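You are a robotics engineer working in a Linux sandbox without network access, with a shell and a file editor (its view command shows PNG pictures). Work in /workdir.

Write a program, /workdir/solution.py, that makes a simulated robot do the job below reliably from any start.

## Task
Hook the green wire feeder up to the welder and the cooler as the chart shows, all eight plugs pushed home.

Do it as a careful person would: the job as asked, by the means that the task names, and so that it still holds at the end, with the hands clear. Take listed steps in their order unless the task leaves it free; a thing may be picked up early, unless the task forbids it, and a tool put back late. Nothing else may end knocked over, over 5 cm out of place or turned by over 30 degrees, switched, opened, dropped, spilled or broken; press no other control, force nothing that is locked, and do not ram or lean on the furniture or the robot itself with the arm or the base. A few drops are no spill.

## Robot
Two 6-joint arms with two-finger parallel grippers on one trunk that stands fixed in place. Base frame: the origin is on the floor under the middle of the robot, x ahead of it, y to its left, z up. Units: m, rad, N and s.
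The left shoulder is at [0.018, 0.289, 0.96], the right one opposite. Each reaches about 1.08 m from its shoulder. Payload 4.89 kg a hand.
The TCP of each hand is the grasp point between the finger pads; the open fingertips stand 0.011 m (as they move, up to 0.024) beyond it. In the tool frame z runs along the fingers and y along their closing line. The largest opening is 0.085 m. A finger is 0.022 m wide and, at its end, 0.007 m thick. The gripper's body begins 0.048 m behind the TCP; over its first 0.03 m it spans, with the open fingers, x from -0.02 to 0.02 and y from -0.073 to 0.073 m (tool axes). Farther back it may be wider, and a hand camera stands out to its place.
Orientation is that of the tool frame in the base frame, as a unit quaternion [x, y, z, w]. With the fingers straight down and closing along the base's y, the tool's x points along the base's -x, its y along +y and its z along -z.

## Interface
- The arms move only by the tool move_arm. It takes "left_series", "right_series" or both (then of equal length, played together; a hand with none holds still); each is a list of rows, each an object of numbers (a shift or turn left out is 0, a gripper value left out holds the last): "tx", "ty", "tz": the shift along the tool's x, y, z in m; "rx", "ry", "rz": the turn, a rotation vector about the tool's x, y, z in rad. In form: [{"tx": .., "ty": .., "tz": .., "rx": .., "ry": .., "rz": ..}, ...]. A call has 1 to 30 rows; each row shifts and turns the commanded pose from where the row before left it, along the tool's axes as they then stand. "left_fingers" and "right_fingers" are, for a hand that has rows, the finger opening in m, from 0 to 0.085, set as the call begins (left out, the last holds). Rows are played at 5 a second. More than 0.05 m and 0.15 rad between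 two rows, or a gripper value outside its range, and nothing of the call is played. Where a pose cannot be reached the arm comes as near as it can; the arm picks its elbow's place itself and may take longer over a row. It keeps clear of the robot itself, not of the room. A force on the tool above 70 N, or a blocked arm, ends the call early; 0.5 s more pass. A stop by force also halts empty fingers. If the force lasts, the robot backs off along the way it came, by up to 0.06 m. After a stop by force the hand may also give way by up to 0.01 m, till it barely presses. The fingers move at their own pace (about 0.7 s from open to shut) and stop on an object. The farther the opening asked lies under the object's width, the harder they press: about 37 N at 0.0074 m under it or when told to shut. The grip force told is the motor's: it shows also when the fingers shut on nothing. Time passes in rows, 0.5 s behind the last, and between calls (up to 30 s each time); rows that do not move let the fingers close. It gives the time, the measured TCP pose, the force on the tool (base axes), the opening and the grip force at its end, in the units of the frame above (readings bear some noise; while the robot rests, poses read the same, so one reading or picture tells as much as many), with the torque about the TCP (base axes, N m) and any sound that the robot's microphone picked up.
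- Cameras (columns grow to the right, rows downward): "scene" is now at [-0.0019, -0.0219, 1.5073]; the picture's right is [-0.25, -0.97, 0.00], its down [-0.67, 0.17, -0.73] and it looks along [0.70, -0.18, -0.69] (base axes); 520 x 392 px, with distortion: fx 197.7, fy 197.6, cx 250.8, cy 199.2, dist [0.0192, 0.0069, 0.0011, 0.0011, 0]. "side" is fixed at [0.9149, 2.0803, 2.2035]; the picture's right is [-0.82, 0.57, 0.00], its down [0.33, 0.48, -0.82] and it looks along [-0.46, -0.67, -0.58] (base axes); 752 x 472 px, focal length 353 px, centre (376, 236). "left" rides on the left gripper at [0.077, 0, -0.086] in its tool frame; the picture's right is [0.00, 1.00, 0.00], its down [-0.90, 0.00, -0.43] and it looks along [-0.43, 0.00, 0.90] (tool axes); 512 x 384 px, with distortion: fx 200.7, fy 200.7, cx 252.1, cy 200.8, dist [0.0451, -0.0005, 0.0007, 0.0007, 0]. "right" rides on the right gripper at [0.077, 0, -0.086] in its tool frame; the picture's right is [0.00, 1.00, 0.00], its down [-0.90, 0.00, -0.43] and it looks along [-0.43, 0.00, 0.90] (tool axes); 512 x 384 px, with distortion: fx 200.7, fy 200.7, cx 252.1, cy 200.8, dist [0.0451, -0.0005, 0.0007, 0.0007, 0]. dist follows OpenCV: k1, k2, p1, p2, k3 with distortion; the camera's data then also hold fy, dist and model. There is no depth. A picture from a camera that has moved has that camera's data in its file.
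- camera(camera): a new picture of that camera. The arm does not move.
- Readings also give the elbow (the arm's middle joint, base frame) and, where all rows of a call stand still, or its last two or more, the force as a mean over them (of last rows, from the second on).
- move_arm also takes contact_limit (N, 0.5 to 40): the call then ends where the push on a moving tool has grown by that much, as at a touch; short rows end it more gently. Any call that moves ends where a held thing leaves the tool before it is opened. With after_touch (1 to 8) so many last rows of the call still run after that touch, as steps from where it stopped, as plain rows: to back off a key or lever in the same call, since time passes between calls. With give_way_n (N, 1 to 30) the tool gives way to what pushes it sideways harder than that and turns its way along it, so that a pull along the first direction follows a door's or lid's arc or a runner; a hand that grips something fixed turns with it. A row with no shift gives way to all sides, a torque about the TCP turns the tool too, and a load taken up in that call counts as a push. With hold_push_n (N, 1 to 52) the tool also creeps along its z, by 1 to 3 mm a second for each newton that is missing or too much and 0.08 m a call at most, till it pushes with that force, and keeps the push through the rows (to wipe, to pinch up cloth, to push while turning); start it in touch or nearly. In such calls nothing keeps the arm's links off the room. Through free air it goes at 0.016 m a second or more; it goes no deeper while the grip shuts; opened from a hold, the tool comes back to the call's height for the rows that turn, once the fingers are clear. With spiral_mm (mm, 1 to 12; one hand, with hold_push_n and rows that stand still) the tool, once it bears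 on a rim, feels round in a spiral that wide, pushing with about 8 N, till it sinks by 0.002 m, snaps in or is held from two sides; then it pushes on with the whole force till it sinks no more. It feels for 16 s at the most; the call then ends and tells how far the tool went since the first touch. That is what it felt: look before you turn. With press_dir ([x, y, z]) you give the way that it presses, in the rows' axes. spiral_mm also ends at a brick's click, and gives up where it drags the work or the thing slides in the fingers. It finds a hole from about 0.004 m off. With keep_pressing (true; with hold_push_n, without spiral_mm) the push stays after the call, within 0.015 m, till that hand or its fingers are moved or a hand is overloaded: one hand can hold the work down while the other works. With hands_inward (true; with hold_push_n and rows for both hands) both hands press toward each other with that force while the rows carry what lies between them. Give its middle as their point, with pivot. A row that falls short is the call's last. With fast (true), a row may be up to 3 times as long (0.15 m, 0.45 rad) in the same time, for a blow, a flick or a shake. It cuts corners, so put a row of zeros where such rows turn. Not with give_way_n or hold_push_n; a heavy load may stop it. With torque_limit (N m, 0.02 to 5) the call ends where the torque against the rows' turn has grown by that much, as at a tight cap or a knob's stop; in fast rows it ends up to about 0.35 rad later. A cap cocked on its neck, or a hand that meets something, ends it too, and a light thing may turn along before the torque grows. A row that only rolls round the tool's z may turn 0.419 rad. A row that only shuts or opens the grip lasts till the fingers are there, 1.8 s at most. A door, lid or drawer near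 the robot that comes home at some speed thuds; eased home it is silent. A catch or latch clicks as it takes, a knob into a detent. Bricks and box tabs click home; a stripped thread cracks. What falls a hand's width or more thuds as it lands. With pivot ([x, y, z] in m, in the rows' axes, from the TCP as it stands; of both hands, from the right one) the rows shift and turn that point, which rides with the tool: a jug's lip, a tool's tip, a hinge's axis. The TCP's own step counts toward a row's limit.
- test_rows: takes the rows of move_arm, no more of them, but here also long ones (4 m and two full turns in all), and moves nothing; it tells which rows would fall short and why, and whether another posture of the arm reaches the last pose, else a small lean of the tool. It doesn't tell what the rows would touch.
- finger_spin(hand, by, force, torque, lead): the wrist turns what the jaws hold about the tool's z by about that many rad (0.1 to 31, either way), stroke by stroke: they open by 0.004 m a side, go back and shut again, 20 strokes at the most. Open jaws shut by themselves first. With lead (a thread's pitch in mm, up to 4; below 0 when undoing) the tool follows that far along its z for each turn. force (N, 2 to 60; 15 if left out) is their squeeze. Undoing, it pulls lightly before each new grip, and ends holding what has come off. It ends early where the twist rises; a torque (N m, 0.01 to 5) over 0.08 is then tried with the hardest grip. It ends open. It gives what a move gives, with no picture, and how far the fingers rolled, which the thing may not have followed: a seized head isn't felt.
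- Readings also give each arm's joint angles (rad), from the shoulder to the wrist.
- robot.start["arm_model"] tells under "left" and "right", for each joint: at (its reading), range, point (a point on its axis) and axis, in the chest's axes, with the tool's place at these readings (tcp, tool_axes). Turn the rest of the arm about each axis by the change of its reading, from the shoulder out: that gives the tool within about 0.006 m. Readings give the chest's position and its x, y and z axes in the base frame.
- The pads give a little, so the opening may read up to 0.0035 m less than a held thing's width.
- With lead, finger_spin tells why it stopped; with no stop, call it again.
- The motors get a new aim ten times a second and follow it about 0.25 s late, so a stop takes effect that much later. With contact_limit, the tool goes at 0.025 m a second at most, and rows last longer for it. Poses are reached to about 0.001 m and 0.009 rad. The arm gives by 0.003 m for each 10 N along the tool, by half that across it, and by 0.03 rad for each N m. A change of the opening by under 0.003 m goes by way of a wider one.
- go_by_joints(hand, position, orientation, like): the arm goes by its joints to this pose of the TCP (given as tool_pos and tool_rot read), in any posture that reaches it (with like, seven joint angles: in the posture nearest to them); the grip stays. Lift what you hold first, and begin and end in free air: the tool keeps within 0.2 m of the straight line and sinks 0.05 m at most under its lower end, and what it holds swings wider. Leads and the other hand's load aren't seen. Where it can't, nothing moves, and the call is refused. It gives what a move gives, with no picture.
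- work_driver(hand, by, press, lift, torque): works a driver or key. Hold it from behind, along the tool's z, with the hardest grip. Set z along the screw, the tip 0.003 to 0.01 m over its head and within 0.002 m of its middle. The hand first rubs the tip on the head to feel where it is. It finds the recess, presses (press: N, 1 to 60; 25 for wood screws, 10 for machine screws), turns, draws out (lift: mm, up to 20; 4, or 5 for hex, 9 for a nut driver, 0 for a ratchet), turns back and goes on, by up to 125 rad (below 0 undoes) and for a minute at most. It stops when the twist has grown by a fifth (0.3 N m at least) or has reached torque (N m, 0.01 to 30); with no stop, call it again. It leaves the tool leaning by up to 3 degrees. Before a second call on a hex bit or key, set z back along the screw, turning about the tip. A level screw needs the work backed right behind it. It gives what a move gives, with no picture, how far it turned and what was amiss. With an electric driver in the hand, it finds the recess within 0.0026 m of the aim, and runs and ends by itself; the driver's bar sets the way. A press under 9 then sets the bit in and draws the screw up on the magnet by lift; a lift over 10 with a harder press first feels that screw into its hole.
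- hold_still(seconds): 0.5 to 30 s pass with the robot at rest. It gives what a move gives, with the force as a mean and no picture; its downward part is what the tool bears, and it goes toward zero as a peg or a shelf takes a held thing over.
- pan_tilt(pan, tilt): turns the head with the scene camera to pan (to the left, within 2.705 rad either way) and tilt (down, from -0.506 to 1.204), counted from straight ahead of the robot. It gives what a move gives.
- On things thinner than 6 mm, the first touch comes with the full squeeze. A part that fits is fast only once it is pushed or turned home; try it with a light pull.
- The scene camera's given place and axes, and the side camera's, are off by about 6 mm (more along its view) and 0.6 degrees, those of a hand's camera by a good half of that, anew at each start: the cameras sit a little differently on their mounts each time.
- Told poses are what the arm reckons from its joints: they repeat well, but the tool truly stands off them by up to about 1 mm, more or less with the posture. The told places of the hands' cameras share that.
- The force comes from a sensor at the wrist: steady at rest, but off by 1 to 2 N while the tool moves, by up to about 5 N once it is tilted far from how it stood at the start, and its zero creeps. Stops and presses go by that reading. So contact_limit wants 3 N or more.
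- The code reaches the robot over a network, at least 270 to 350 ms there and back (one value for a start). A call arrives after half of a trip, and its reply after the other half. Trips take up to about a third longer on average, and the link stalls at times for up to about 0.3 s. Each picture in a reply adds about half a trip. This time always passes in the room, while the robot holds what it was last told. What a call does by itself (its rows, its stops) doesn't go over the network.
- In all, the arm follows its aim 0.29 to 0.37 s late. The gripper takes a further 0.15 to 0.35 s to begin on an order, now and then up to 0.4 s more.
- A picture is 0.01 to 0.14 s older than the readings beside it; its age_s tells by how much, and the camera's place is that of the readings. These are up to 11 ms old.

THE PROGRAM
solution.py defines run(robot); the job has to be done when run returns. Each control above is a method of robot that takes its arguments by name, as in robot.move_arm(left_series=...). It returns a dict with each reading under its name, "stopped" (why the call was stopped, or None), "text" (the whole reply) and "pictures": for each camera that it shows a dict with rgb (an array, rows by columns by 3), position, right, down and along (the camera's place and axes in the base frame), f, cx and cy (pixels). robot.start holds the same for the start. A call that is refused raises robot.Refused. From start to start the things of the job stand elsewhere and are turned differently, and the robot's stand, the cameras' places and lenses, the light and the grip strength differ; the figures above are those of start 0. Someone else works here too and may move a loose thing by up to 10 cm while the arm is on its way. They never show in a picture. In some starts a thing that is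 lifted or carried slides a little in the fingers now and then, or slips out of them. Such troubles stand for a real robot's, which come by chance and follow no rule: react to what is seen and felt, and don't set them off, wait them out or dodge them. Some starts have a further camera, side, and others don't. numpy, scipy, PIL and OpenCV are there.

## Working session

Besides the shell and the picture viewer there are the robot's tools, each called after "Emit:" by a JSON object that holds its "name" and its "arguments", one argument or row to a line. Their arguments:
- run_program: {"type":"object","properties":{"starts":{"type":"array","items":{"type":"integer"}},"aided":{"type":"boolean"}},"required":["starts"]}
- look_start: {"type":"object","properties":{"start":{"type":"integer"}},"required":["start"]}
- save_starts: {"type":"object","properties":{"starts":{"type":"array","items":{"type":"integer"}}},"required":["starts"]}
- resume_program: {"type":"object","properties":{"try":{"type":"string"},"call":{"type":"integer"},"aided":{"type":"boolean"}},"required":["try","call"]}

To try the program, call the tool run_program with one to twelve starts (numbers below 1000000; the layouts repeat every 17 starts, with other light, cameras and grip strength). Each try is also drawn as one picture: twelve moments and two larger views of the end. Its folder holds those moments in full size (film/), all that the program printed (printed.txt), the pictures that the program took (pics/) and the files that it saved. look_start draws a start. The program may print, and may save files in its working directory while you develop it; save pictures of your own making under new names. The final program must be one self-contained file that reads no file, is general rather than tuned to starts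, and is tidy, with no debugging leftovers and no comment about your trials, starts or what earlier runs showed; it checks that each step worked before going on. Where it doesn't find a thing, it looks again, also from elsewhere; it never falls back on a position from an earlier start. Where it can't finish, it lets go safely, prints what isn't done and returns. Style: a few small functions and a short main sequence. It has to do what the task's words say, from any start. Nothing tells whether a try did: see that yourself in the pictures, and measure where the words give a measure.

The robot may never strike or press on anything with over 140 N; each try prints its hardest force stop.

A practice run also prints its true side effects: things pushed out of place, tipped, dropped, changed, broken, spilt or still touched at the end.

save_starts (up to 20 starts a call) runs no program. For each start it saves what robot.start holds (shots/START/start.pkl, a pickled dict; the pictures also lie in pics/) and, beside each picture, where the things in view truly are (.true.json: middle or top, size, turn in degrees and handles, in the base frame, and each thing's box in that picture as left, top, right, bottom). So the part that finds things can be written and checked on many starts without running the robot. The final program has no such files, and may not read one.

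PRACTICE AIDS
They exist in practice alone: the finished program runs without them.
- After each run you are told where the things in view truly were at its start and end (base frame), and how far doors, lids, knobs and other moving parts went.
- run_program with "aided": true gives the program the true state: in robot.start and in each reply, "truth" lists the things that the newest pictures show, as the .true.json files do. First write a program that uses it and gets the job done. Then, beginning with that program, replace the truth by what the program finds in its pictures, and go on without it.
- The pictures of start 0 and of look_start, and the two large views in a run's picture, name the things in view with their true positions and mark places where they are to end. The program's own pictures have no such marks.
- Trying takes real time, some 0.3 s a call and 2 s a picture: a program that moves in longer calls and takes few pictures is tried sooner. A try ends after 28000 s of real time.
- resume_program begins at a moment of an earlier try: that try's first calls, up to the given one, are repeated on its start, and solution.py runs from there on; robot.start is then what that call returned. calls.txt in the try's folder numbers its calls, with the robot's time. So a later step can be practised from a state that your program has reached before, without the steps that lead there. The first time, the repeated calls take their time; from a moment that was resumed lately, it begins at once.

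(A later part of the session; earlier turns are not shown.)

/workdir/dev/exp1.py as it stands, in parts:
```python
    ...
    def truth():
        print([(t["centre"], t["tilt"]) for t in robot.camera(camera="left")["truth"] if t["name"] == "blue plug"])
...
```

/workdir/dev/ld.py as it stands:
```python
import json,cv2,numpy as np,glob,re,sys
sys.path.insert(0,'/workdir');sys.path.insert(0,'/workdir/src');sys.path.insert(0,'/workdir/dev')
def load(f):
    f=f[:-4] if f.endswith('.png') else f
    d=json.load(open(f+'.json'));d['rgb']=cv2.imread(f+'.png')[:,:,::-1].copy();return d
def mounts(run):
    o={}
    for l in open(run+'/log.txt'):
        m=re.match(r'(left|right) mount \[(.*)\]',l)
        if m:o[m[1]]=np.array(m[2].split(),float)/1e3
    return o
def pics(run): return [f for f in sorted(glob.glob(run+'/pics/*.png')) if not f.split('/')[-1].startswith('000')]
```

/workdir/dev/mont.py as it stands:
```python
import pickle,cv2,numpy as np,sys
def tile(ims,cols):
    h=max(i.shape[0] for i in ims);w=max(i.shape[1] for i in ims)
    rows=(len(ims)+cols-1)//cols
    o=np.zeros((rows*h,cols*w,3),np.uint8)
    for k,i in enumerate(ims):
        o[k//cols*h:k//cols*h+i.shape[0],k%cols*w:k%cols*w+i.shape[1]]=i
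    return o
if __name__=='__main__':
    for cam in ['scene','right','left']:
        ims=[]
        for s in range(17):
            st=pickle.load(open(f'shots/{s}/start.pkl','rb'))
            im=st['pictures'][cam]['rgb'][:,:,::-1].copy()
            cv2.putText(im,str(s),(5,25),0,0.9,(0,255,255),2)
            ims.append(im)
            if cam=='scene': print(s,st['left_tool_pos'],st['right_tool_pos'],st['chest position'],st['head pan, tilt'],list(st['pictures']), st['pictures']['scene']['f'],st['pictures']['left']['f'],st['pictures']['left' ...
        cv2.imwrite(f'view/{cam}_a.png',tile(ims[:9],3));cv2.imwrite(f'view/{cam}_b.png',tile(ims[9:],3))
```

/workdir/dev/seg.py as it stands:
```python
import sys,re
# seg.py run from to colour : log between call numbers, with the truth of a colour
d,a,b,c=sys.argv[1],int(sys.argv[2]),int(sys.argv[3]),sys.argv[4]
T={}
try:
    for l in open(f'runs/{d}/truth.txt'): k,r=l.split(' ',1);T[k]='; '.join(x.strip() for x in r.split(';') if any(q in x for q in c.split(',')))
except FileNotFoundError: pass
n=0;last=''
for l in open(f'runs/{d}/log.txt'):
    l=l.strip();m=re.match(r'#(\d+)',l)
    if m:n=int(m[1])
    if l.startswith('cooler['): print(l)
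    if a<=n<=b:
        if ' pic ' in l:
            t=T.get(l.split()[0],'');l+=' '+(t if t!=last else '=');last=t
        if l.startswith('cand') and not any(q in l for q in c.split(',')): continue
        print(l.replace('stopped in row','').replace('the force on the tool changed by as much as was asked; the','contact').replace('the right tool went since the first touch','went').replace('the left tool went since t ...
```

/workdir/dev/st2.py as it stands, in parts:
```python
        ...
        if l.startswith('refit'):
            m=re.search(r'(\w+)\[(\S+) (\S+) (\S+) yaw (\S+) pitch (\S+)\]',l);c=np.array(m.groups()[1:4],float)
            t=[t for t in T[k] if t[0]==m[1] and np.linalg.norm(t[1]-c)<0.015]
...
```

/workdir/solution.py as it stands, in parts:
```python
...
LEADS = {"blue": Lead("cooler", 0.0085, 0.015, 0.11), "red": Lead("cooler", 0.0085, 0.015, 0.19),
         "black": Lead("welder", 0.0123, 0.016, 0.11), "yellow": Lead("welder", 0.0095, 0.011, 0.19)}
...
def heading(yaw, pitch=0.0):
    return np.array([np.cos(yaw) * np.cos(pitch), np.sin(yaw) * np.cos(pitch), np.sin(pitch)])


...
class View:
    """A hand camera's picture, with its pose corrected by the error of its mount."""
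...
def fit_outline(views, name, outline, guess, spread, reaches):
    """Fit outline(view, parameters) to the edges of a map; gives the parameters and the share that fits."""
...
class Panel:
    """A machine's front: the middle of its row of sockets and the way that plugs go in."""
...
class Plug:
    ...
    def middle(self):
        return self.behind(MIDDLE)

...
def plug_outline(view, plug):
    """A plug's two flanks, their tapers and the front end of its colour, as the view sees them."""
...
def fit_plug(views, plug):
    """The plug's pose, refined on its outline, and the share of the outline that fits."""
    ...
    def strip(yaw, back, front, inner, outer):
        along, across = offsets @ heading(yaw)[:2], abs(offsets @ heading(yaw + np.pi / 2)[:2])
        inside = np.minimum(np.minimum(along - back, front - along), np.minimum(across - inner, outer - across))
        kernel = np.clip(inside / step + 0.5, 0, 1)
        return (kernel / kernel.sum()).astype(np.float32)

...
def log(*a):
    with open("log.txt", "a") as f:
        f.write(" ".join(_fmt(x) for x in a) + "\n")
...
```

View /workdir/runs/018_start46/film.png

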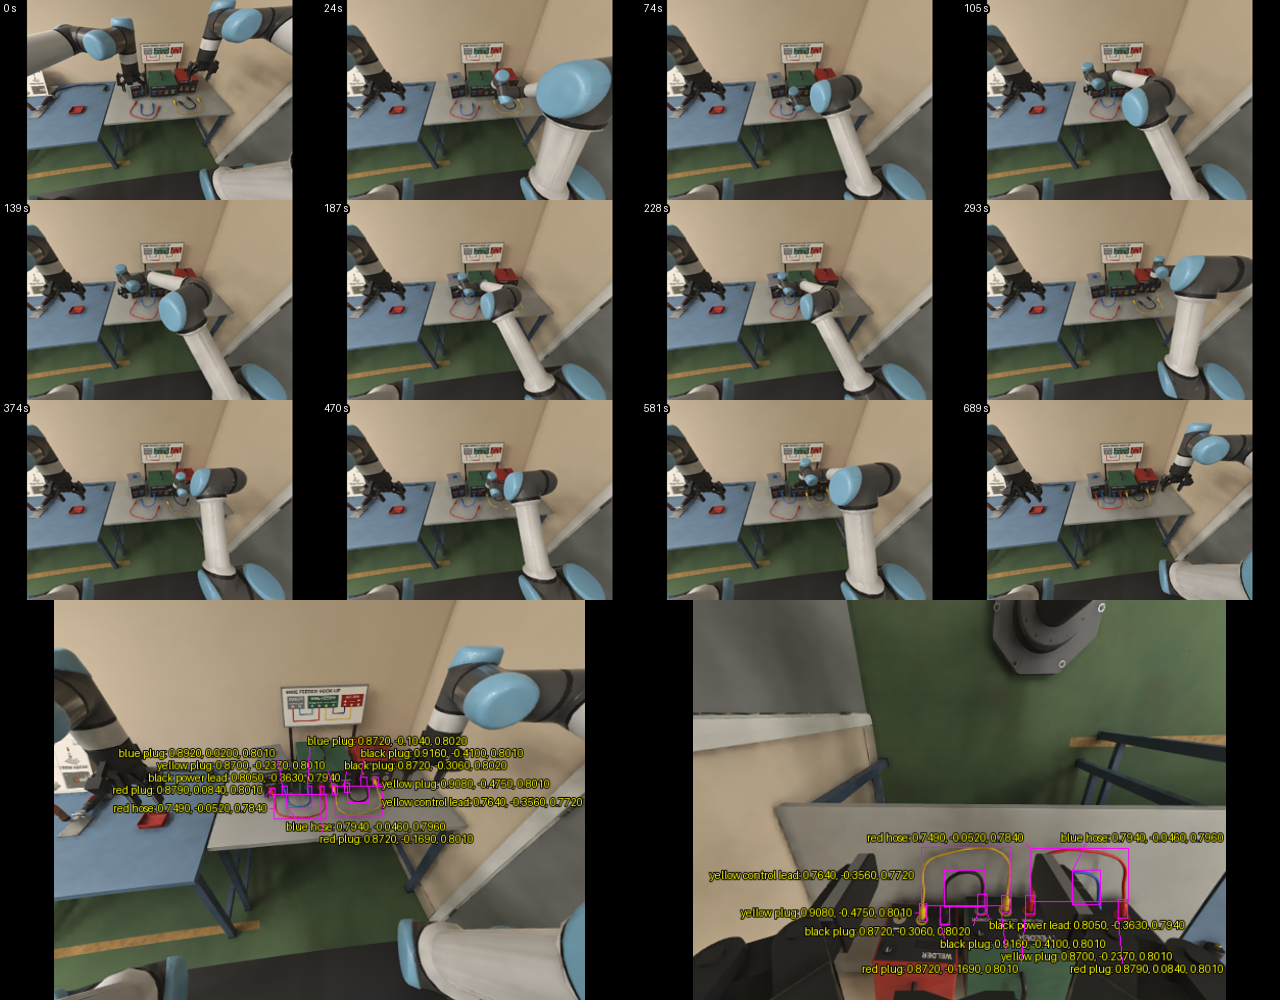

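```bash
cd /workdir; python dev/sum.py 018_start46 | cut -c1-200; python dev/seg.py 018_start46 42 100 blue | cut -c1-220
```

```text
== runs/018_start46
blue2 t51 #26 y-2 gap17 a-0.8 P28!(4,-1.1)
blue1 t101 #46 y19 p-10 gap0
blue1 t134
blue1 t138 #61 y20 gap16 a0.5 P28-(4,-1.3) PR0-(10,-1.0) PR-5-(17,-1.9) PR-5-(17,-2.0) PR10-(17,-1.7) PR6-(17,-1.4) P28-(6,-0.7) PR0-(12,-5.0) PR-5-(17,-6.2) PR-5-(17,-6.3) PR10-(17,-6.0) PR6-(17,-5.7
black2 t293 ROOM yellow #111 y-1 gap19
black2 t332 #126 y28 gap25 a-0.5 P28!(2,-0.8)
black1 t382 #146 y-29 gap23 a0.0 P28!(3,0.0)
yellow2 t430 #166 y3 gap19 a1.5 P28!(6,-1.1)
yellow1 t477 #186 y-22 gap19 a0.0 P28!(5,-0.3)
blue1 t533 #214 y11 gap16 a0.5 P28!(6,-0.4)
red2 t577 #234 y-23 gap17 a1.5 P28!(4,-0.6)
red1 t619 #256 y4 gap17 a-0.2 P28!(5,-1.7)
cooler[0.9061 0.0553 0.8024 yaw 11.2] feeder[0.8923 -0.2048 0.8022 yaw -0.2] welder[0.9308 -0.4768 0.8019 yaw -4.4]
#42 pic right blue [0.843, 0.047, 0.748] 22 0; blue [0.872, -0.103, 0.801] 0 -1
#44 pic right blue [0.85, 0.037, 0.748] 17 0; blue [0.872, -0.103, 0.801] 0 -1
cand lift 0.015 share 0.67 blue[0.8319 0.0395 0.7642 yaw 15 pitch -5]
grip (0.42, 0.0, 0.0, 0.01, 0.01) risk 0.0 soft 748
#46 pic right blue [0.851, 0.036, 0.748] 16 0; blue [0.872, -0.103, 0.801] 0 -1
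grip (0.42, 0.0, 0.0, 0.01, 0.01) risk 0.0 soft 608
refit 1.00 1.00 blue[0.8280 0.0394 0.7661 yaw 19 pitch -10]
short -0.6 depth 13.0
gap 0.
JOB blue ['cooler'] 1 134.5
#53 pic right blue [0.853, 0.034, 0.748] 15 0; blue [0.872, -0.103, 0.801] 0 -1
#55 pic right blue [0.85, 0.044, 0.748] 18 0; blue [0.872, -0.103, 0.801] 0 -2
cand lift 0.03 share 0.32 blue[0.8824 -0.1069 0.7842 yaw 7 pitch -2]
JOB blue ['cooler'] 2 138.5
#57 pic right blue [0.847, 0.04, 0.748] 19 0; blue [0.872, -0.103, 0.801] 0 -2
#59 pic right blue [0.845, 0.043, 0.748] 20 0; blue [0.872, -0.103, 0.801] 0 -2
cand lift 0.0 share 0.86 blue[0.8385 0.0394 0.7545 yaw 20 pitch -6]
grip (0.42, 0.0, 0.0, 0.01, 0.01) risk 0.0 soft 675
#61 pic right blue [0.849, 0.044, 0.748] 19 0; blue [0.872, -0.103, 0.801] 0 -2
grip (0.42, 0.0, 0.0, 0.01, 0.01) risk 0.0 soft 662
refit 1.00 1.00 blue[0.8397 0.0399 0.7545 yaw 20 pitch -5]
short 0.0 depth 14.3
gap 0.016
#68 pic right blue [0.872, 0.014, 0.79] 8 -5; blue [0.872, -0.104, 0.802] 2 0
aim [ 5.00000000e-01 -4.33680869e-15] 0.02
press 28 False [ 4.2  1.5 -1.3] [-23.7  -4.6   1.3]
press R0 False [10.4  2.7 -1. ] [-23.9  -4.9   1.6]
press R-5 False [16.7  4.  -1.9] [-28.9  -7.5   7.4]
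press R-5 False [16.6  3.9 -2. ] [-30.8  -8.8  14.7]
press R10 False [16.9  4.  -1.7] [-29.6  -6.7   1.8]
press R6 False [17.1  4.1 -1.4] [-31.9  -8.4  -6.9]
press 28 False [ 6.1  1.2 -0.7] [-18.   -4.7   1.7]
press R0 False [12.1  3.  -5. ] [-22.5  -4.2  -4.4]
press R-5 False [16.7  3.7 -6.2] [-30.   -7.1   2. ]
press R-5 False [16.6  3.7 -6.3] [-32.1  -8.2   9.3]
press R10 False [16.8  3.8 -6. ] [-30.3  -6.5  -4.9]
press R6 False [17.   3.8 -5.7] [-28.6  -5.2 -14.3]
press 28 False [10.7  1.4 -0.4] [-1.4  1.3 -0.4]
press R0 False [15.4  3.  -3.8] [-23.3  -4.9  -3.3]
press R-5 False [16.7  3.9 -4.9] [-31.7  -8.4   3.9]
press R-5 False [16.6  3.9 -5. ] [-33.6  -9.2  10.9]
press R10 False [16.8  4.  -4.8] [-32.6  -7.2  -1.5]
press R6 False [16.9  4.  -4.5] [-29.6  -5.9 -10.4]
```

```bash
cd /workdir; python dev/seg.py 018_start32 148 164 black | cut -c1-200;  python dev/seg.py 018_start32 180 208 yellow | cut -c1-200
```

```text
cooler[0.8970 0.1366 0.8031 yaw 11.7] feeder[0.8942 -0.1042 0.8031 yaw -0.1] welder[0.9293 -0.3707 0.8024 yaw -0.8]
#151 pic right black [0.857, -0.222, 0.755] -6 9; black [0.909, -0.305, 0.802] 1 0
#153 pic right =
cand lift 0.0 share 0.86 black[0.8555 -0.2219 0.7552 yaw -10 pitch -10]
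cand lift 0.015 share 0.86 black[0.8554 -0.2219 0.7553 yaw -10 pitch -10]
JOB black ['feeder'] 1 363.7
#155 pic right =
#157 pic right =
cand lift 0.0 share 0.93 black[0.8542 -0.2214 0.7559 yaw -10 pitch -9]
cand lift 0.015 share 0.93 black[0.8541 -0.2214 0.7560 yaw -10 pitch -9]
JOB black ['feeder'] 2 372.8
#159 pic right =
#161 pic right =
cand lift 0.0 share 0.92 black[0.8556 -0.2220 0.7549 yaw -9 pitch -11]
grip (0.42, 0.0, 0.0, 0.01, 0.01) risk 0.0 soft 61
#163 pic right =
grip (0.42, 0.0, 0.0, 0.01, 0.01) risk 0.0 soft 59
refit 1.00 0.89 black[0.8557 -0.2220 0.7576 yaw -10 pitch -11]
short -0.6 depth 13.0
gap 0.023
cooler[0.8970 0.1366 0.8031 yaw 11.7] feeder[0.8942 -0.1042 0.8031 yaw -0.1] welder[0.9293 -0.3707 0.8024 yaw -0.8]
#181 pic right yellow [0.779, -0.087, 0.749] 5 0; yellow [0.82, -0.349, 0.749] 7 0
cand lift 0.0 share 0.75 yellow[0.7772 -0.0883 0.7494 yaw 2 pitch 2]
cand lift 0.0 share 0.69 yellow[0.8172 -0.3473 0.7528 yaw 12 pitch 8]
grip (0.72, -0.008, 0.22, 0.004, 0.01) risk 7.4 soft 902
#183 pic right =
grip (0.72, -0.008, 0.22, 0.004, 0.01) risk 7.0 soft 940
refit 1.00 1.00 yellow[0.7766 -0.0869 0.7506 yaw 4 pitch 0]
short 0.5 depth 23.7
gap 0.02
#190 pic right yellow [0.849, -0.141, 0.796] -8 0; yellow [0.819, -0.348, 0.749] 2 0
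aim [ 1.5 -1.5] 0.01
#192 t=451.8 right [0.831, -0.1347, 0.8205] F [-3.9  0.8  2.7] gap 0.019  17 (right hand): contact []
press 28 False [-11.2   1.9  -1.3] [-3.9  0.8  2.7]
#196 t=460.6 right [0.8306, -0.1355, 0.8238] F [-4.3  0.9  0.7] gap 0.018  16 (right hand): contact []
press 28 False [-11.6   1.1  -1. ] [-4.3  0.9  0.7]
#200 t=469.6 right [0.8324, -0.1352, 0.8184] F [0.4 1.6 2.7] gap 0.018  17 (right hand): contact []
press 28 False [-9.8  1.4  0.1] [0.4 1.6 2.7]
#201 t=471.8 right [0.842, -0.1358, 0.8183] F [-28.8  -1.3   4. ] gap 0.018  ['heard: snap']
press R0 True [-0.177  0.764 -0.   ] [-28.8  -1.3   4. ]
pull -0.5 gave 0.1
JOB yellow ['welder'] 0 480.4
#208 pic right yellow [0.869, -0.137, 0.8] 1 -5; yellow [0.819, -0.348, 0.749] 2 0
```

```bash
cd /workdir; ls dev; cat dev/looks.py dev/vw.py; head -c 600 runs/018_start46/truth.txt; ls runs/018_start46/pics | head -8; head -12 runs/018_start46/log.txt
```

```text
base.py
c3.pkl
cam.py
col.py
e1.py
exp.py
exp1.py
fitgrip.py
grip.pkl
held.py
held2.py
layouts.pkl
ld.py
looks.py
mont.py
seg.py
show.py
st1.py
st2.py
sum.py
t1.py
t10.py
t11.py
t12.py
t2.py
t3.py
t4.py
t5.py
t6.py
t7.py
t8.pkl
t8.py
t8b.py
t9.py
top.py
vw.py
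import sys,glob,re,os,numpy as np
sys.path.insert(0,'/workdir');sys.path.insert(0,'/workdir/dev')
import solution as S
S.log=lambda *a:None
from ld import load
def looks(d):
    T={}
    for l in open(d+'/truth.txt'):
        k,r=l.split(' ',1);T[k]=[(m[0],np.array(eval(m[1])),float(m[2]),float(m[3])) for m in re.findall(r'(\w+) (\[.*?\]) (\S+) ([-\d]+)',r)]
    fs=[f for f in sorted(glob.glob(f'{d}/pics/*.png')) if not os.path.basename(f).startswith('000')]
    i=-1;M={};P={};want=0
    for l in open(d+'/log.txt'):
        l=l.strip()
        if ' mount ' in l: M[l.split()[0]]=np.array(l[l.find('[')+1:-1].split(),float)/1e3
        if l.startswith('cooler['):
            for m in re.findall(r'(\w+)\[(\S+) (\S+) (\S+) yaw (\S+)\]',l): P[m[0]]=S.Panel(m[0],np.array(m[1:4],float),np.radians(float(m[4])))
        if l.startswith('JOB'): c=l.split()[1];want=2;V=[]
        if ' pic ' in l:
            k=l.split()[0];hand=l.split()[2];i+=1
            if want:
                V.append(S.View(load(fs[i]),M[hand]));want-=1
                if not want: yield k,c,V,P,T.get(k,[])
import sys,glob,cv2,re,os
sys.path.insert(0,'/workdir/dev')
from mont import tile
# vw.py cols run:call,call ... : pictures by my call numbers
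ims=[]
for a in sys.argv[2:]:
    d,ns=a.split(':')
    calls=[int(l.split()[0][1:]) for l in open(f'runs/{d}/log.txt') if ' pic ' in l]
    fs=[f for f in sorted(glob.glob(f'runs/{d}/pics/*.png')) if not os.path.basename(f).startswith('000')]
    for n in ns.split(','):
        i=len(calls)-1 if n=='e' else min(range(len(calls)),key=lambda i:abs(calls[i]-int(n)))
        im=cv2.imread(fs[i])[::-1,::-1].copy();im=(255*(im/255.)**0.8).astype('uint8')[40:]
        cv2.putText(im,f'{d} #{calls[i]}',(5,15),0,0.5,(0,255,255),1);ims.append(im)
cv2.imwrite('view/a.png',tile(ims,int(sys.argv[1])))
#2 black [0.775, -0.366, 0.752] 27 0; black [0.831, -0.472, 0.752] 28 0; yellow [0.804, -0.309, 0.749] 1 0; yellow [0.808, -0.569, 0.749] 1 0; blue [0.775, 0.041, 0.748] -1 0; blue [0.773, -0.079, 0.748] -1 0; red [0.832, 0.096, 0.748] -24 0; red [0.731, -0.133, 0.748] -24 0
#4 black [0.775, -0.366, 0.752] 27 0; black [0.831, -0.472, 0.752] 28 0; yellow [0.804, -0.309, 0.749] 1 0; yellow [0.808, -0.569, 0.749] 1 0; blue [0.775, 0.041, 0.748] -1 0; blue [0.773, -0.079, 0.748] -1 0; red [0.832, 0.096, 0.748] -24 0; red [0.731, -0.133, 0.748] -24 0
#6 black [0.775, -0.366, 0.752] 27 0; black [0.8000_left.json
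000_left.png
000_right.json
000_right.png
000_scene.json
000_scene.png
000_side.json
000_side.png
      #2 pic left
      #4 pic left
      #6 pic left
left mount [-2.9 -2.5 -0.2 -0.5 -3.4  4.8]
      #10 pic right
      #12 pic right
      #14 pic right
right mount [ 0.1 -2.1  5.2 -8.7 -1.8  3.1]
  fit cooler[0.9080 0.0580 0.8000 yaw 13.8] 1.0
  fit feeder[0.8960 -0.2060 0.8000 yaw 0.0] 1.0
  fit welder[0.9320 -0.4780 0.8000 yaw -6.9] 1.0
cooler[0.9061 0.0553 0.8024 yaw 11.2] feeder[0.8923 -0.2048 0.8022 yaw -0.2] welder[0.9308 -0.4768 0.8019 yaw -4.4]
```

```bash
cd /workdir; cat > dev/picks.py <<'E'
import sys,glob,re,os,numpy as np
sys.path.insert(0,'/workdir');sys.path.insert(0,'/workdir/dev')
import solution as S
S.log=lambda *a:None
from ld import load
def picks(d):
    T={}
    for l in open(d+'/truth.txt'):
        k,r=l.split(' ',1);T[k]=[(m[0],np.array(eval(m[1])),float(m[2]),float(m[3])) for m in re.findall(r'(\w+) (\[.*?\]) (\S+) ([-\d]+)',r)]
    fs=[f for f in sorted(glob.glob(f'{d}/pics/*.png')) if not os.path.basename(f).startswith('000')]
    i=-1;M={};P={};V=[]
    for l in open(d+'/log.txt'):
        l=l.strip()
        if ' mount ' in l: M[l.split()[0]]=np.array(l[l.find('[')+1:-1].split(),float)/1e3
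        if l.startswith('cooler['):
            for m in re.findall(r'(\w+)\[(\S+) (\S+) (\S+) yaw (\S+)\]',l): P[m[0]]=S.Panel(m[0],np.array(m[1:4],float),np.radians(float(m[4])))
        if l.startswith('JOB'): V=[]
        if ' pic ' in l:
            k=l.split()[0];hand=l.split()[2];i+=1;V.append((i,hand,k))
        if l.startswith('refit'):
            m=re.search(r'(\w+)\[(\S+) (\S+) (\S+) yaw (\S+) pitch (\S+)\]',l);c=m[1]
            ctr=np.array([m[2],m[3],m[4]],float);yaw,pitch=np.radians([float(m[5]),float(m[6])])
            plug=S.Plug(c,ctr+(S.BOOT-S.LEADS[c].pin)/2*S.heading(yaw,pitch),yaw,pitch)
            tt=[t for t in T.get(k,[]) if t[0]==c]
            if tt:
                t=min(tt,key=lambda t:np.linalg.norm(t[1]-ctr))
                yield k,plug,[S.View(load(fs[j]),M[h],n<2) for n,(j,h,_) in enumerate(V)],P,t
def centre(p): return p.shoulder-(S.BOOT-S.LEADS[p.colour].pin)/2*p.axis
E
cat > dev/t13.py <<'E'
from picks import *
import pickle
R=[]
for d in sorted(sum((glob.glob(f'runs/{a}*') for a in sys.argv[1:]),[])):
    for k,plug,V,P,t in picks(d):
        bench=np.median([p.middle[2] for p in P.values()])-S.SOCKET_HEIGHT
        tri,sh=S.fit_plug(V,plug)
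        def moved(pose): return S.Plug(plug.colour,pose[:3]+S.MIDDLE*S.heading(*pose[3:]),*pose[3:])
        name="dark" if plug.colour=="black" else plug.colour
        pose,s1=S.fit_outline(V[-1:],name,lambda v,p:(v,S.plug_outline(v,moved(p))),[*tri.middle,tri.yaw,tri.pitch],np.array([.05,.05,.05,.2,.01]),(2,1.5))
        one=moved(pose)
        e=lambda p:np.r_[(centre(p)-t[1])@S.heading(p.yaw),(centre(p)-t[1])@S.heading(p.yaw+np.pi/2),(centre(p)-t[1])[2]]*1e3
        R.append((d[5:],k,plug.colour,e(tri),e(one),sh,s1,t[1][2]-0.74-S.LEADS[plug.colour].radius,t[3],np.degrees(tri.pitch),bench))
pickle.dump(R,open('dev/t13.pkl','wb'))
np.set_printoptions(precision=1,suppress=True)
for c in S.LEADS:
    A=np.array([np.r_[r[3],r[4]] for r in R if r[2]==c]);print(c,len(A),'med',np.median(A,0),'sd',A.std(0))
for r in R:
    if abs(r[3][2])>3 or abs(r[4][2])>7 or r[7]>0.002: print(*r[:5],'%.2f %.2f lift %.1f'%(r[5],r[6],r[7]*1e3),r[8],'%.0f'%r[9])
E
OMP_NUM_THREADS=1 timeout 560 python dev/t13.py 018 013 012
```

```text
blue 62 med [-1.6  0.4  0.4  2.5  0.2 -2.8] sd [3.  1.4 2.6 2.7 0.5 2. ]
red 56 med [-1.2  0.1  1.3 -3.6  0.   3.9] sd [1.  0.6 0.8 1.6 0.5 1.6]
black 56 med [-1.  -0.2 -0.5 -1.2 -0.1 -0.4] sd [1.  0.6 1.1 1.3 0.5 1.3]
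yellow 65 med [-1.5  0.1  1.1 -7.2  0.2  6.1] sd [1.5 1.  1.3 4.5 1.2 3. ]
012_start1 #28 red [-1.6 -0.8  0. ] [-6.3 -0.2  7.1] 0.72 1.00 lift -0.5 0.0 2
012_start10 #152 yellow [-0.6  0.6  1.1] [-9.5 -0.4  7.1] 0.72 0.89 lift -0.5 0.0 3
012_start15 #177 yellow [-2.7  0.9  1.2] [-15.7  -2.7   7.1] 0.67 1.00 lift -0.5 0.0 3
012_start2 #175 yellow [-1.4 -2.1  1.5] [-13.8  -0.5  11.9] 0.67 0.94 lift -0.5 0.0 0
012_start3 #330 yellow [0.4 1.4 0.9] [-8.5  0.4  8. ] 0.67 0.78 lift -0.5 0.0 3
012_start7 #180 yellow [-0.8 -0.6 -0.5] [-9.6  1.5  7.8] 0.67 0.72 lift -0.5 0.0 1
013_start13 #120 yellow [-5.2 -1.2  3.7] [-10.3  -0.7   8.3] 0.67 0.72 lift -0.5 0.0 5
013_start13 #175 yellow [-4.5 -0.2  3.2] [-10.2   0.1   7.9] 0.57 0.61 lift -0.5 0.0 7
013_start16 #26 blue [-3.3  1.6  1.2] [ 7.6  0.9 -7.2] 0.81 1.00 lift -0.5 0.0 -8
013_start18 #28 red [-2.9 -0.9  0.9] [-5.5 -0.6  7.1] 0.78 1.00 lift -0.5 0.0 2
013_start18 #48 red [-0.3 -1.3  3.2] [-5.  -1.1  7. ] 0.93 1.00 lift -0.5 0.0 2
013_start18 #156 yellow [-1.2  0.8  0.2] [-9.5  0.6  7.2] 0.89 0.83 lift -0.5 0.0 3
013_start18 #176 yellow [-1.5 -0.6  0.9] [-10.7  -0.7   8.2] 0.65 0.83 lift -0.5 0.0 1
013_start21 #210 yellow [-0.6  1.2  0.5] [-11.7   0.6   9.7] 0.63 0.89 lift -0.5 0.0 -1
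013_start25 #175 yellow [-3.2 -0.8  3.2] [-6.2  0.6  6.1] 0.70 0.72 lift -0.5 0.0 7
013_start29 #171 yellow [-0.9 -1.3  2.9] [-6.1  0.1  7.6] 0.72 0.83 lift -0.5 0.0 6
013_start3 #85 red [-0.3  0.5  2.9] [-6.1  0.   7.6] 0.96 0.94 lift -0.5 0.0 3
013_start3 #175 yellow [1.  0.6 1. ] [-7.1  0.1  7.4] 0.70 0.78 lift -0.5 0.0 5
013_start32 #70 yellow [0.4 0.7 1.2] [-13.5   0.2  12.7] 0.57 0.89 lift -0.5 0.0 -1
013_start32 #155 black [-1.7 -0.3 -0.2] [-1.9 -0.3 -0.6] 0.81 0.72 lift 2.7 8.0 -8
013_start32 #239 yellow [-2.4 -0.6  2.5] [-22.5  -4.7  10.8] 0.65 1.00 lift -0.5 0.0 3
013_start32 #259 yellow [-1.9  0.2  1.9] [-25.3  -4.1  11.4] 0.67 0.94 lift -0.5 0.0 0
013_start32 #286 yellow [-4.8  0.4  4.5] [-6.9  0.5  6.3] 0.73 0.89 lift -0.5 0.0 7
018_start21 #154 yellow [-1.7 -2.3  0.5] [-15.   -1.2  12.9] 0.65 0.94 lift -0.5 0.0 -2
018_start21 #174 yellow [-1.6 -1.9 -0.1] [-11.1  -0.8   8.5] 0.65 0.89 lift -0.5 0.0 -1
018_start32 #70 yellow [ 2.1 -0.8 -0.8] [-10.9   0.2   8.2] 0.63 0.78 lift -0.5 0.0 3
018_start32 #163 black [-1.3 -0.2  0. ] [-1.8 -0.2  1. ] 0.91 0.89 lift 2.7 9.0 -11
018_start32 #183 yellow [-2.3  0.3  1.4] [-15.8  -2.3   7.4] 0.74 1.00 lift -0.5 0.0 5
018_start35 #136 black [-1.2  0.5 -3. ] [-2.   0.6 -2.1] 1.00 1.00 lift -0.3 0.0 -0
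018_start37 #175 yellow [-1.1  0.7  1.2] [-13.    0.3   9.2] 0.72 0.78 lift -0.5 0.0 5
018_start43 #133 black [-0.6 -1.4 -3.3] [-0.3 -0.7 -2.8] 0.94 0.94 lift -0.3 0.0 -1
018_start43 #153 yellow [-3.7  0.8  1.9] [-13.6   0.7   8.2] 0.76 0.78 lift -0.5 0.0 9
018_start46 #46 blue [-21.7  10.9  18.9] [-14.3   0.5   6.8] 0.41 0.50 lift -0.5 0.0 -9
018_start46 #61 blue [-10.2  -0.6   6.5] [ 2.  -0.6 -4.3] 0.76 1.00 lift -0.5 0.0 -5
018_start46 #111 yellow [-1.8  0.9  1. ] [-10.3   1.4   7.8] 0.70 0.72 lift -0.5 0.0 5
018_start46 #166 yellow [-3.  -1.6  2.4] [-15.   -0.1  12.8] 0.67 0.94 lift -0.5 0.0 1
018_start48 #182 yellow [-3.6 -0.1  2.9] [-8.4  1.5  7.8] 0.69 0.72 lift -0.5 0.0 6
018_start48 #202 yellow [-0.  -0.8 -1.4] [-10.5   0.5   8.6] 0.69 0.83 lift -0.5 0.0 -1
018_start49 #177 yellow [-2.  -0.9  3.8] [-3.1 -0.9  4.5] 0.76 0.72 lift -0.5 0.0 7
```

```bash
cd /workdir; python dev/vw.py 2 018_start32:151,153,155,157; cat dev/t12.py | head -40
```

```text
from looks import *
from multiprocessing import Pool
def one(d):
    fs=[f for f in sorted(glob.glob(f'{d}/pics/*.png')) if not os.path.basename(f).startswith('000')]
    L=open(d+'/log.txt').read();V=[];o=d[5:];M={}
    for h,i in (('left',0),('right',3)):
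        P=[load(f'{d}/pics/000_{h}.png')]+[load(f) for f in fs[i:i+3]]
        M[h]=e=S.mount_error(P);old=np.array(re.search(h+r' mount \[(.*)\]',L)[1].split(),float)
        o+=' m%.1f'%abs(e*1e3-old).max();V+=[S.View(p,e) for p in P[2:]]
    sh=[];S.log=lambda *a:sh.append(a[2])
    P=S.find_panels(V)
    for m in re.findall(r'(\w+)\[(\S+) (\S+) (\S+) yaw (\S+)\]',[l for l in L.splitlines() if l.startswith('cooler[')][0]):
        o+=' '+(str(((P[m[0]].middle-np.array(m[1:4],float))*1e3).round(1)) if m[0] in P else 'MISSING')
    o+=' share %.2f'%min(sh)
    class R: start={}
    shop=S.Shop(R);shop.panels=P
    cov=lambda V,m:np.fmax(*[v.at("panel",shop.seat('black',m).shoulder+S.circle(0.007,8)).mean() for v in V])
    o+=' empty %.2f %.2f'%(cov(V[2:],'feeder'),cov(V[2:],'welder'))
    if '013' in d:
        W=[S.View(load(f),M['right']) for f in fs[-4:-2]];o+=' full %.2f %.2f'%(cov(W,'feeder'),cov(W,'welder'))
    return o
if __name__=='__main__':
    with Pool(2) as p: print('\n'.join(p.map(one,sorted(glob.glob('runs/01[23]*')))))
```

View /workdir/view/a.png

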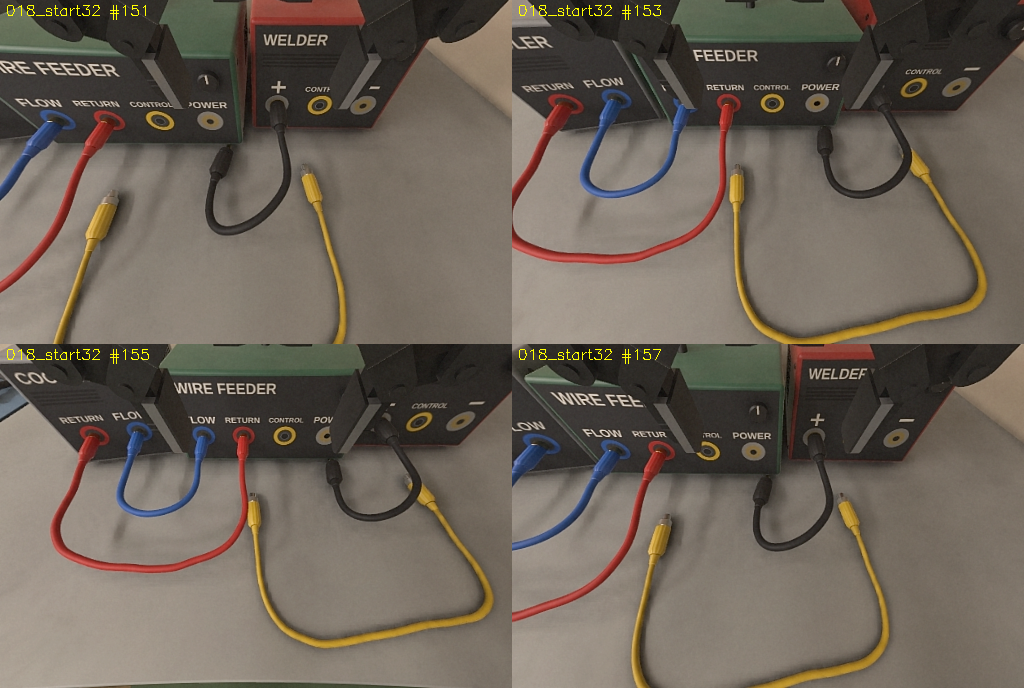

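```bash
cd /workdir; cat > dev/t14.py <<'E'
import glob,re,numpy as np,sys
true={};false={}
for d in sorted(sum((glob.glob(f'runs/{a}*') for a in sys.argv[1:]),[])):
    T={}
    for l in open(d+'/truth.txt'):
        k,r=l.split(' ',1);T[k]=[(m[0],np.array(eval(m[1])),float(m[2]),float(m[3])) for m in re.findall(r'(\w+) (\[.*?\]) (\S+) ([-\d]+)',r)]
    ks=[]
    for l in open(d+'/log.txt'):
        if ' pic ' in l: ks.append(l.split()[0])
        m=re.search(r'share (\S+) (\w+)\[(\S+) (\S+) (\S+) yaw (\S+) pitch (\S+)\]',l)
        if m and 'cand' in l:
            c=m[2];p=np.array([m[3],m[4],m[5]],float)
            tt=[t for k in ks[-2:] for t in T.get(k,[]) if t[0]==c and np.linalg.norm(t[1]-p)<0.015 and abs(t[2]-float(m[6]))<25]
            (true if tt else false).setdefault(c,[]).append((float(m[1]),d[5:],ks[-1],l.strip()[5:]))
for c in true:
    print(c,'true',len(true[c]),np.percentile([t[0] for t in true[c]],[0,1,5,25,50]),'false',len(false.get(c,[])))
    for f in sorted(false.get(c,[]),reverse=True)[:7]:
        if f[0]>0.5: print('   ',f[1:])
E
python dev/t14.py 018 013 012
```

```text
blue true 169 [0.62   0.6604 0.78   0.89   0.94  ] false 26
    ('012_start3', '#426', 'lift 0.03 score 0.81 share 0.74 blue[0.8821 -0.0402 0.7909 yaw -1 pitch 1]')
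    ('012_start3', '#387', 'lift 0.03 score 0.82 share 0.74 blue[0.8817 -0.0397 0.7909 yaw -3 pitch 4]')
    ('012_start3', '#348', 'lift 0.03 score 0.84 share 0.69 blue[0.8801 -0.0416 0.7928 yaw -1 pitch 2]')
    ('018_start46', '#44', 'lift 0.015 share 0.67 blue[0.8319 0.0395 0.7642 yaw 15 pitch -5]')
    ('012_start3', '#253', 'lift 0.03 score 0.47 share 0.56 blue[0.8863 -0.0244 0.7869 yaw 1 pitch 0]')
red true 255 [0.75  0.83  0.874 0.97  1.   ] false 1
    ('018_start46', '#184', 'lift 0.03 share 0.51 red[0.7188 -0.1773 0.7796 yaw -109 pitch 6]')
black true 245 [0.69 0.79 0.83 0.94 0.97] false 162
    ('012_start4', '#69', 'lift 0.03 score 0.47 share 0.81 black[0.8576 -0.1879 0.8072 yaw 97 pitch 8]')
    ('012_start4', '#64', 'lift 0.03 score 0.45 share 0.81 black[0.8577 -0.1879 0.8070 yaw 98 pitch 9]')
    ('012_start12', '#86', 'lift 0.03 score 0.60 share 0.75 black[0.8972 0.0518 0.7846 yaw -83 pitch 8]')
    ('012_start12', '#18', 'lift 0.03 score 0.43 share 0.74 black[0.8901 -0.0893 0.7747 yaw 83 pitch -2]')
    ('012_start4', '#94', 'lift 0.03 score 0.50 share 0.72 black[0.9036 0.0023 0.7793 yaw -82 pitch 3]')
    ('012_start2', '#46', 'lift 0.03 score 0.44 share 0.71 black[0.8886 -0.0224 0.7790 yaw -83 pitch 1]')
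    ('012_start15', '#46', 'lift 0.03 score 0.50 share 0.71 black[0.8911 -0.0407 0.7746 yaw 82 pitch -3]')
yellow true 393 [0.56 0.59 0.65 0.72 0.75] false 78
    ('018_start53', '#46', 'lift 0.0 share 0.83 yellow[0.7772 -0.2249 0.7607 yaw 16 pitch 8]')
    ('018_start49', '#66', 'lift 0.03 share 0.83 yellow[0.8065 -0.3255 0.7735 yaw -13 pitch -15]')
    ('018_start46', '#55', 'lift 0.03 share 0.83 yellow[0.7855 -0.2762 0.7756 yaw -15 pitch -13]')
    ('018_start46', '#44', 'lift 0.015 share 0.83 yellow[0.7925 -0.2889 0.7684 yaw -13 pitch -12]')
    ('018_start32', '#83', 'lift 0.03 share 0.83 yellow[0.8046 -0.3227 0.7757 yaw -13 pitch -15]')
    ('018_start32', '#66', 'lift 0.015 share 0.83 yellow[0.8080 -0.3290 0.7724 yaw -11 pitch -13]')
    ('013_start32', '#83', 'lift 0.03 score 0.56 share 0.83 yellow[0.8055 -0.3250 0.7737 yaw -12 pitch -14]')
```

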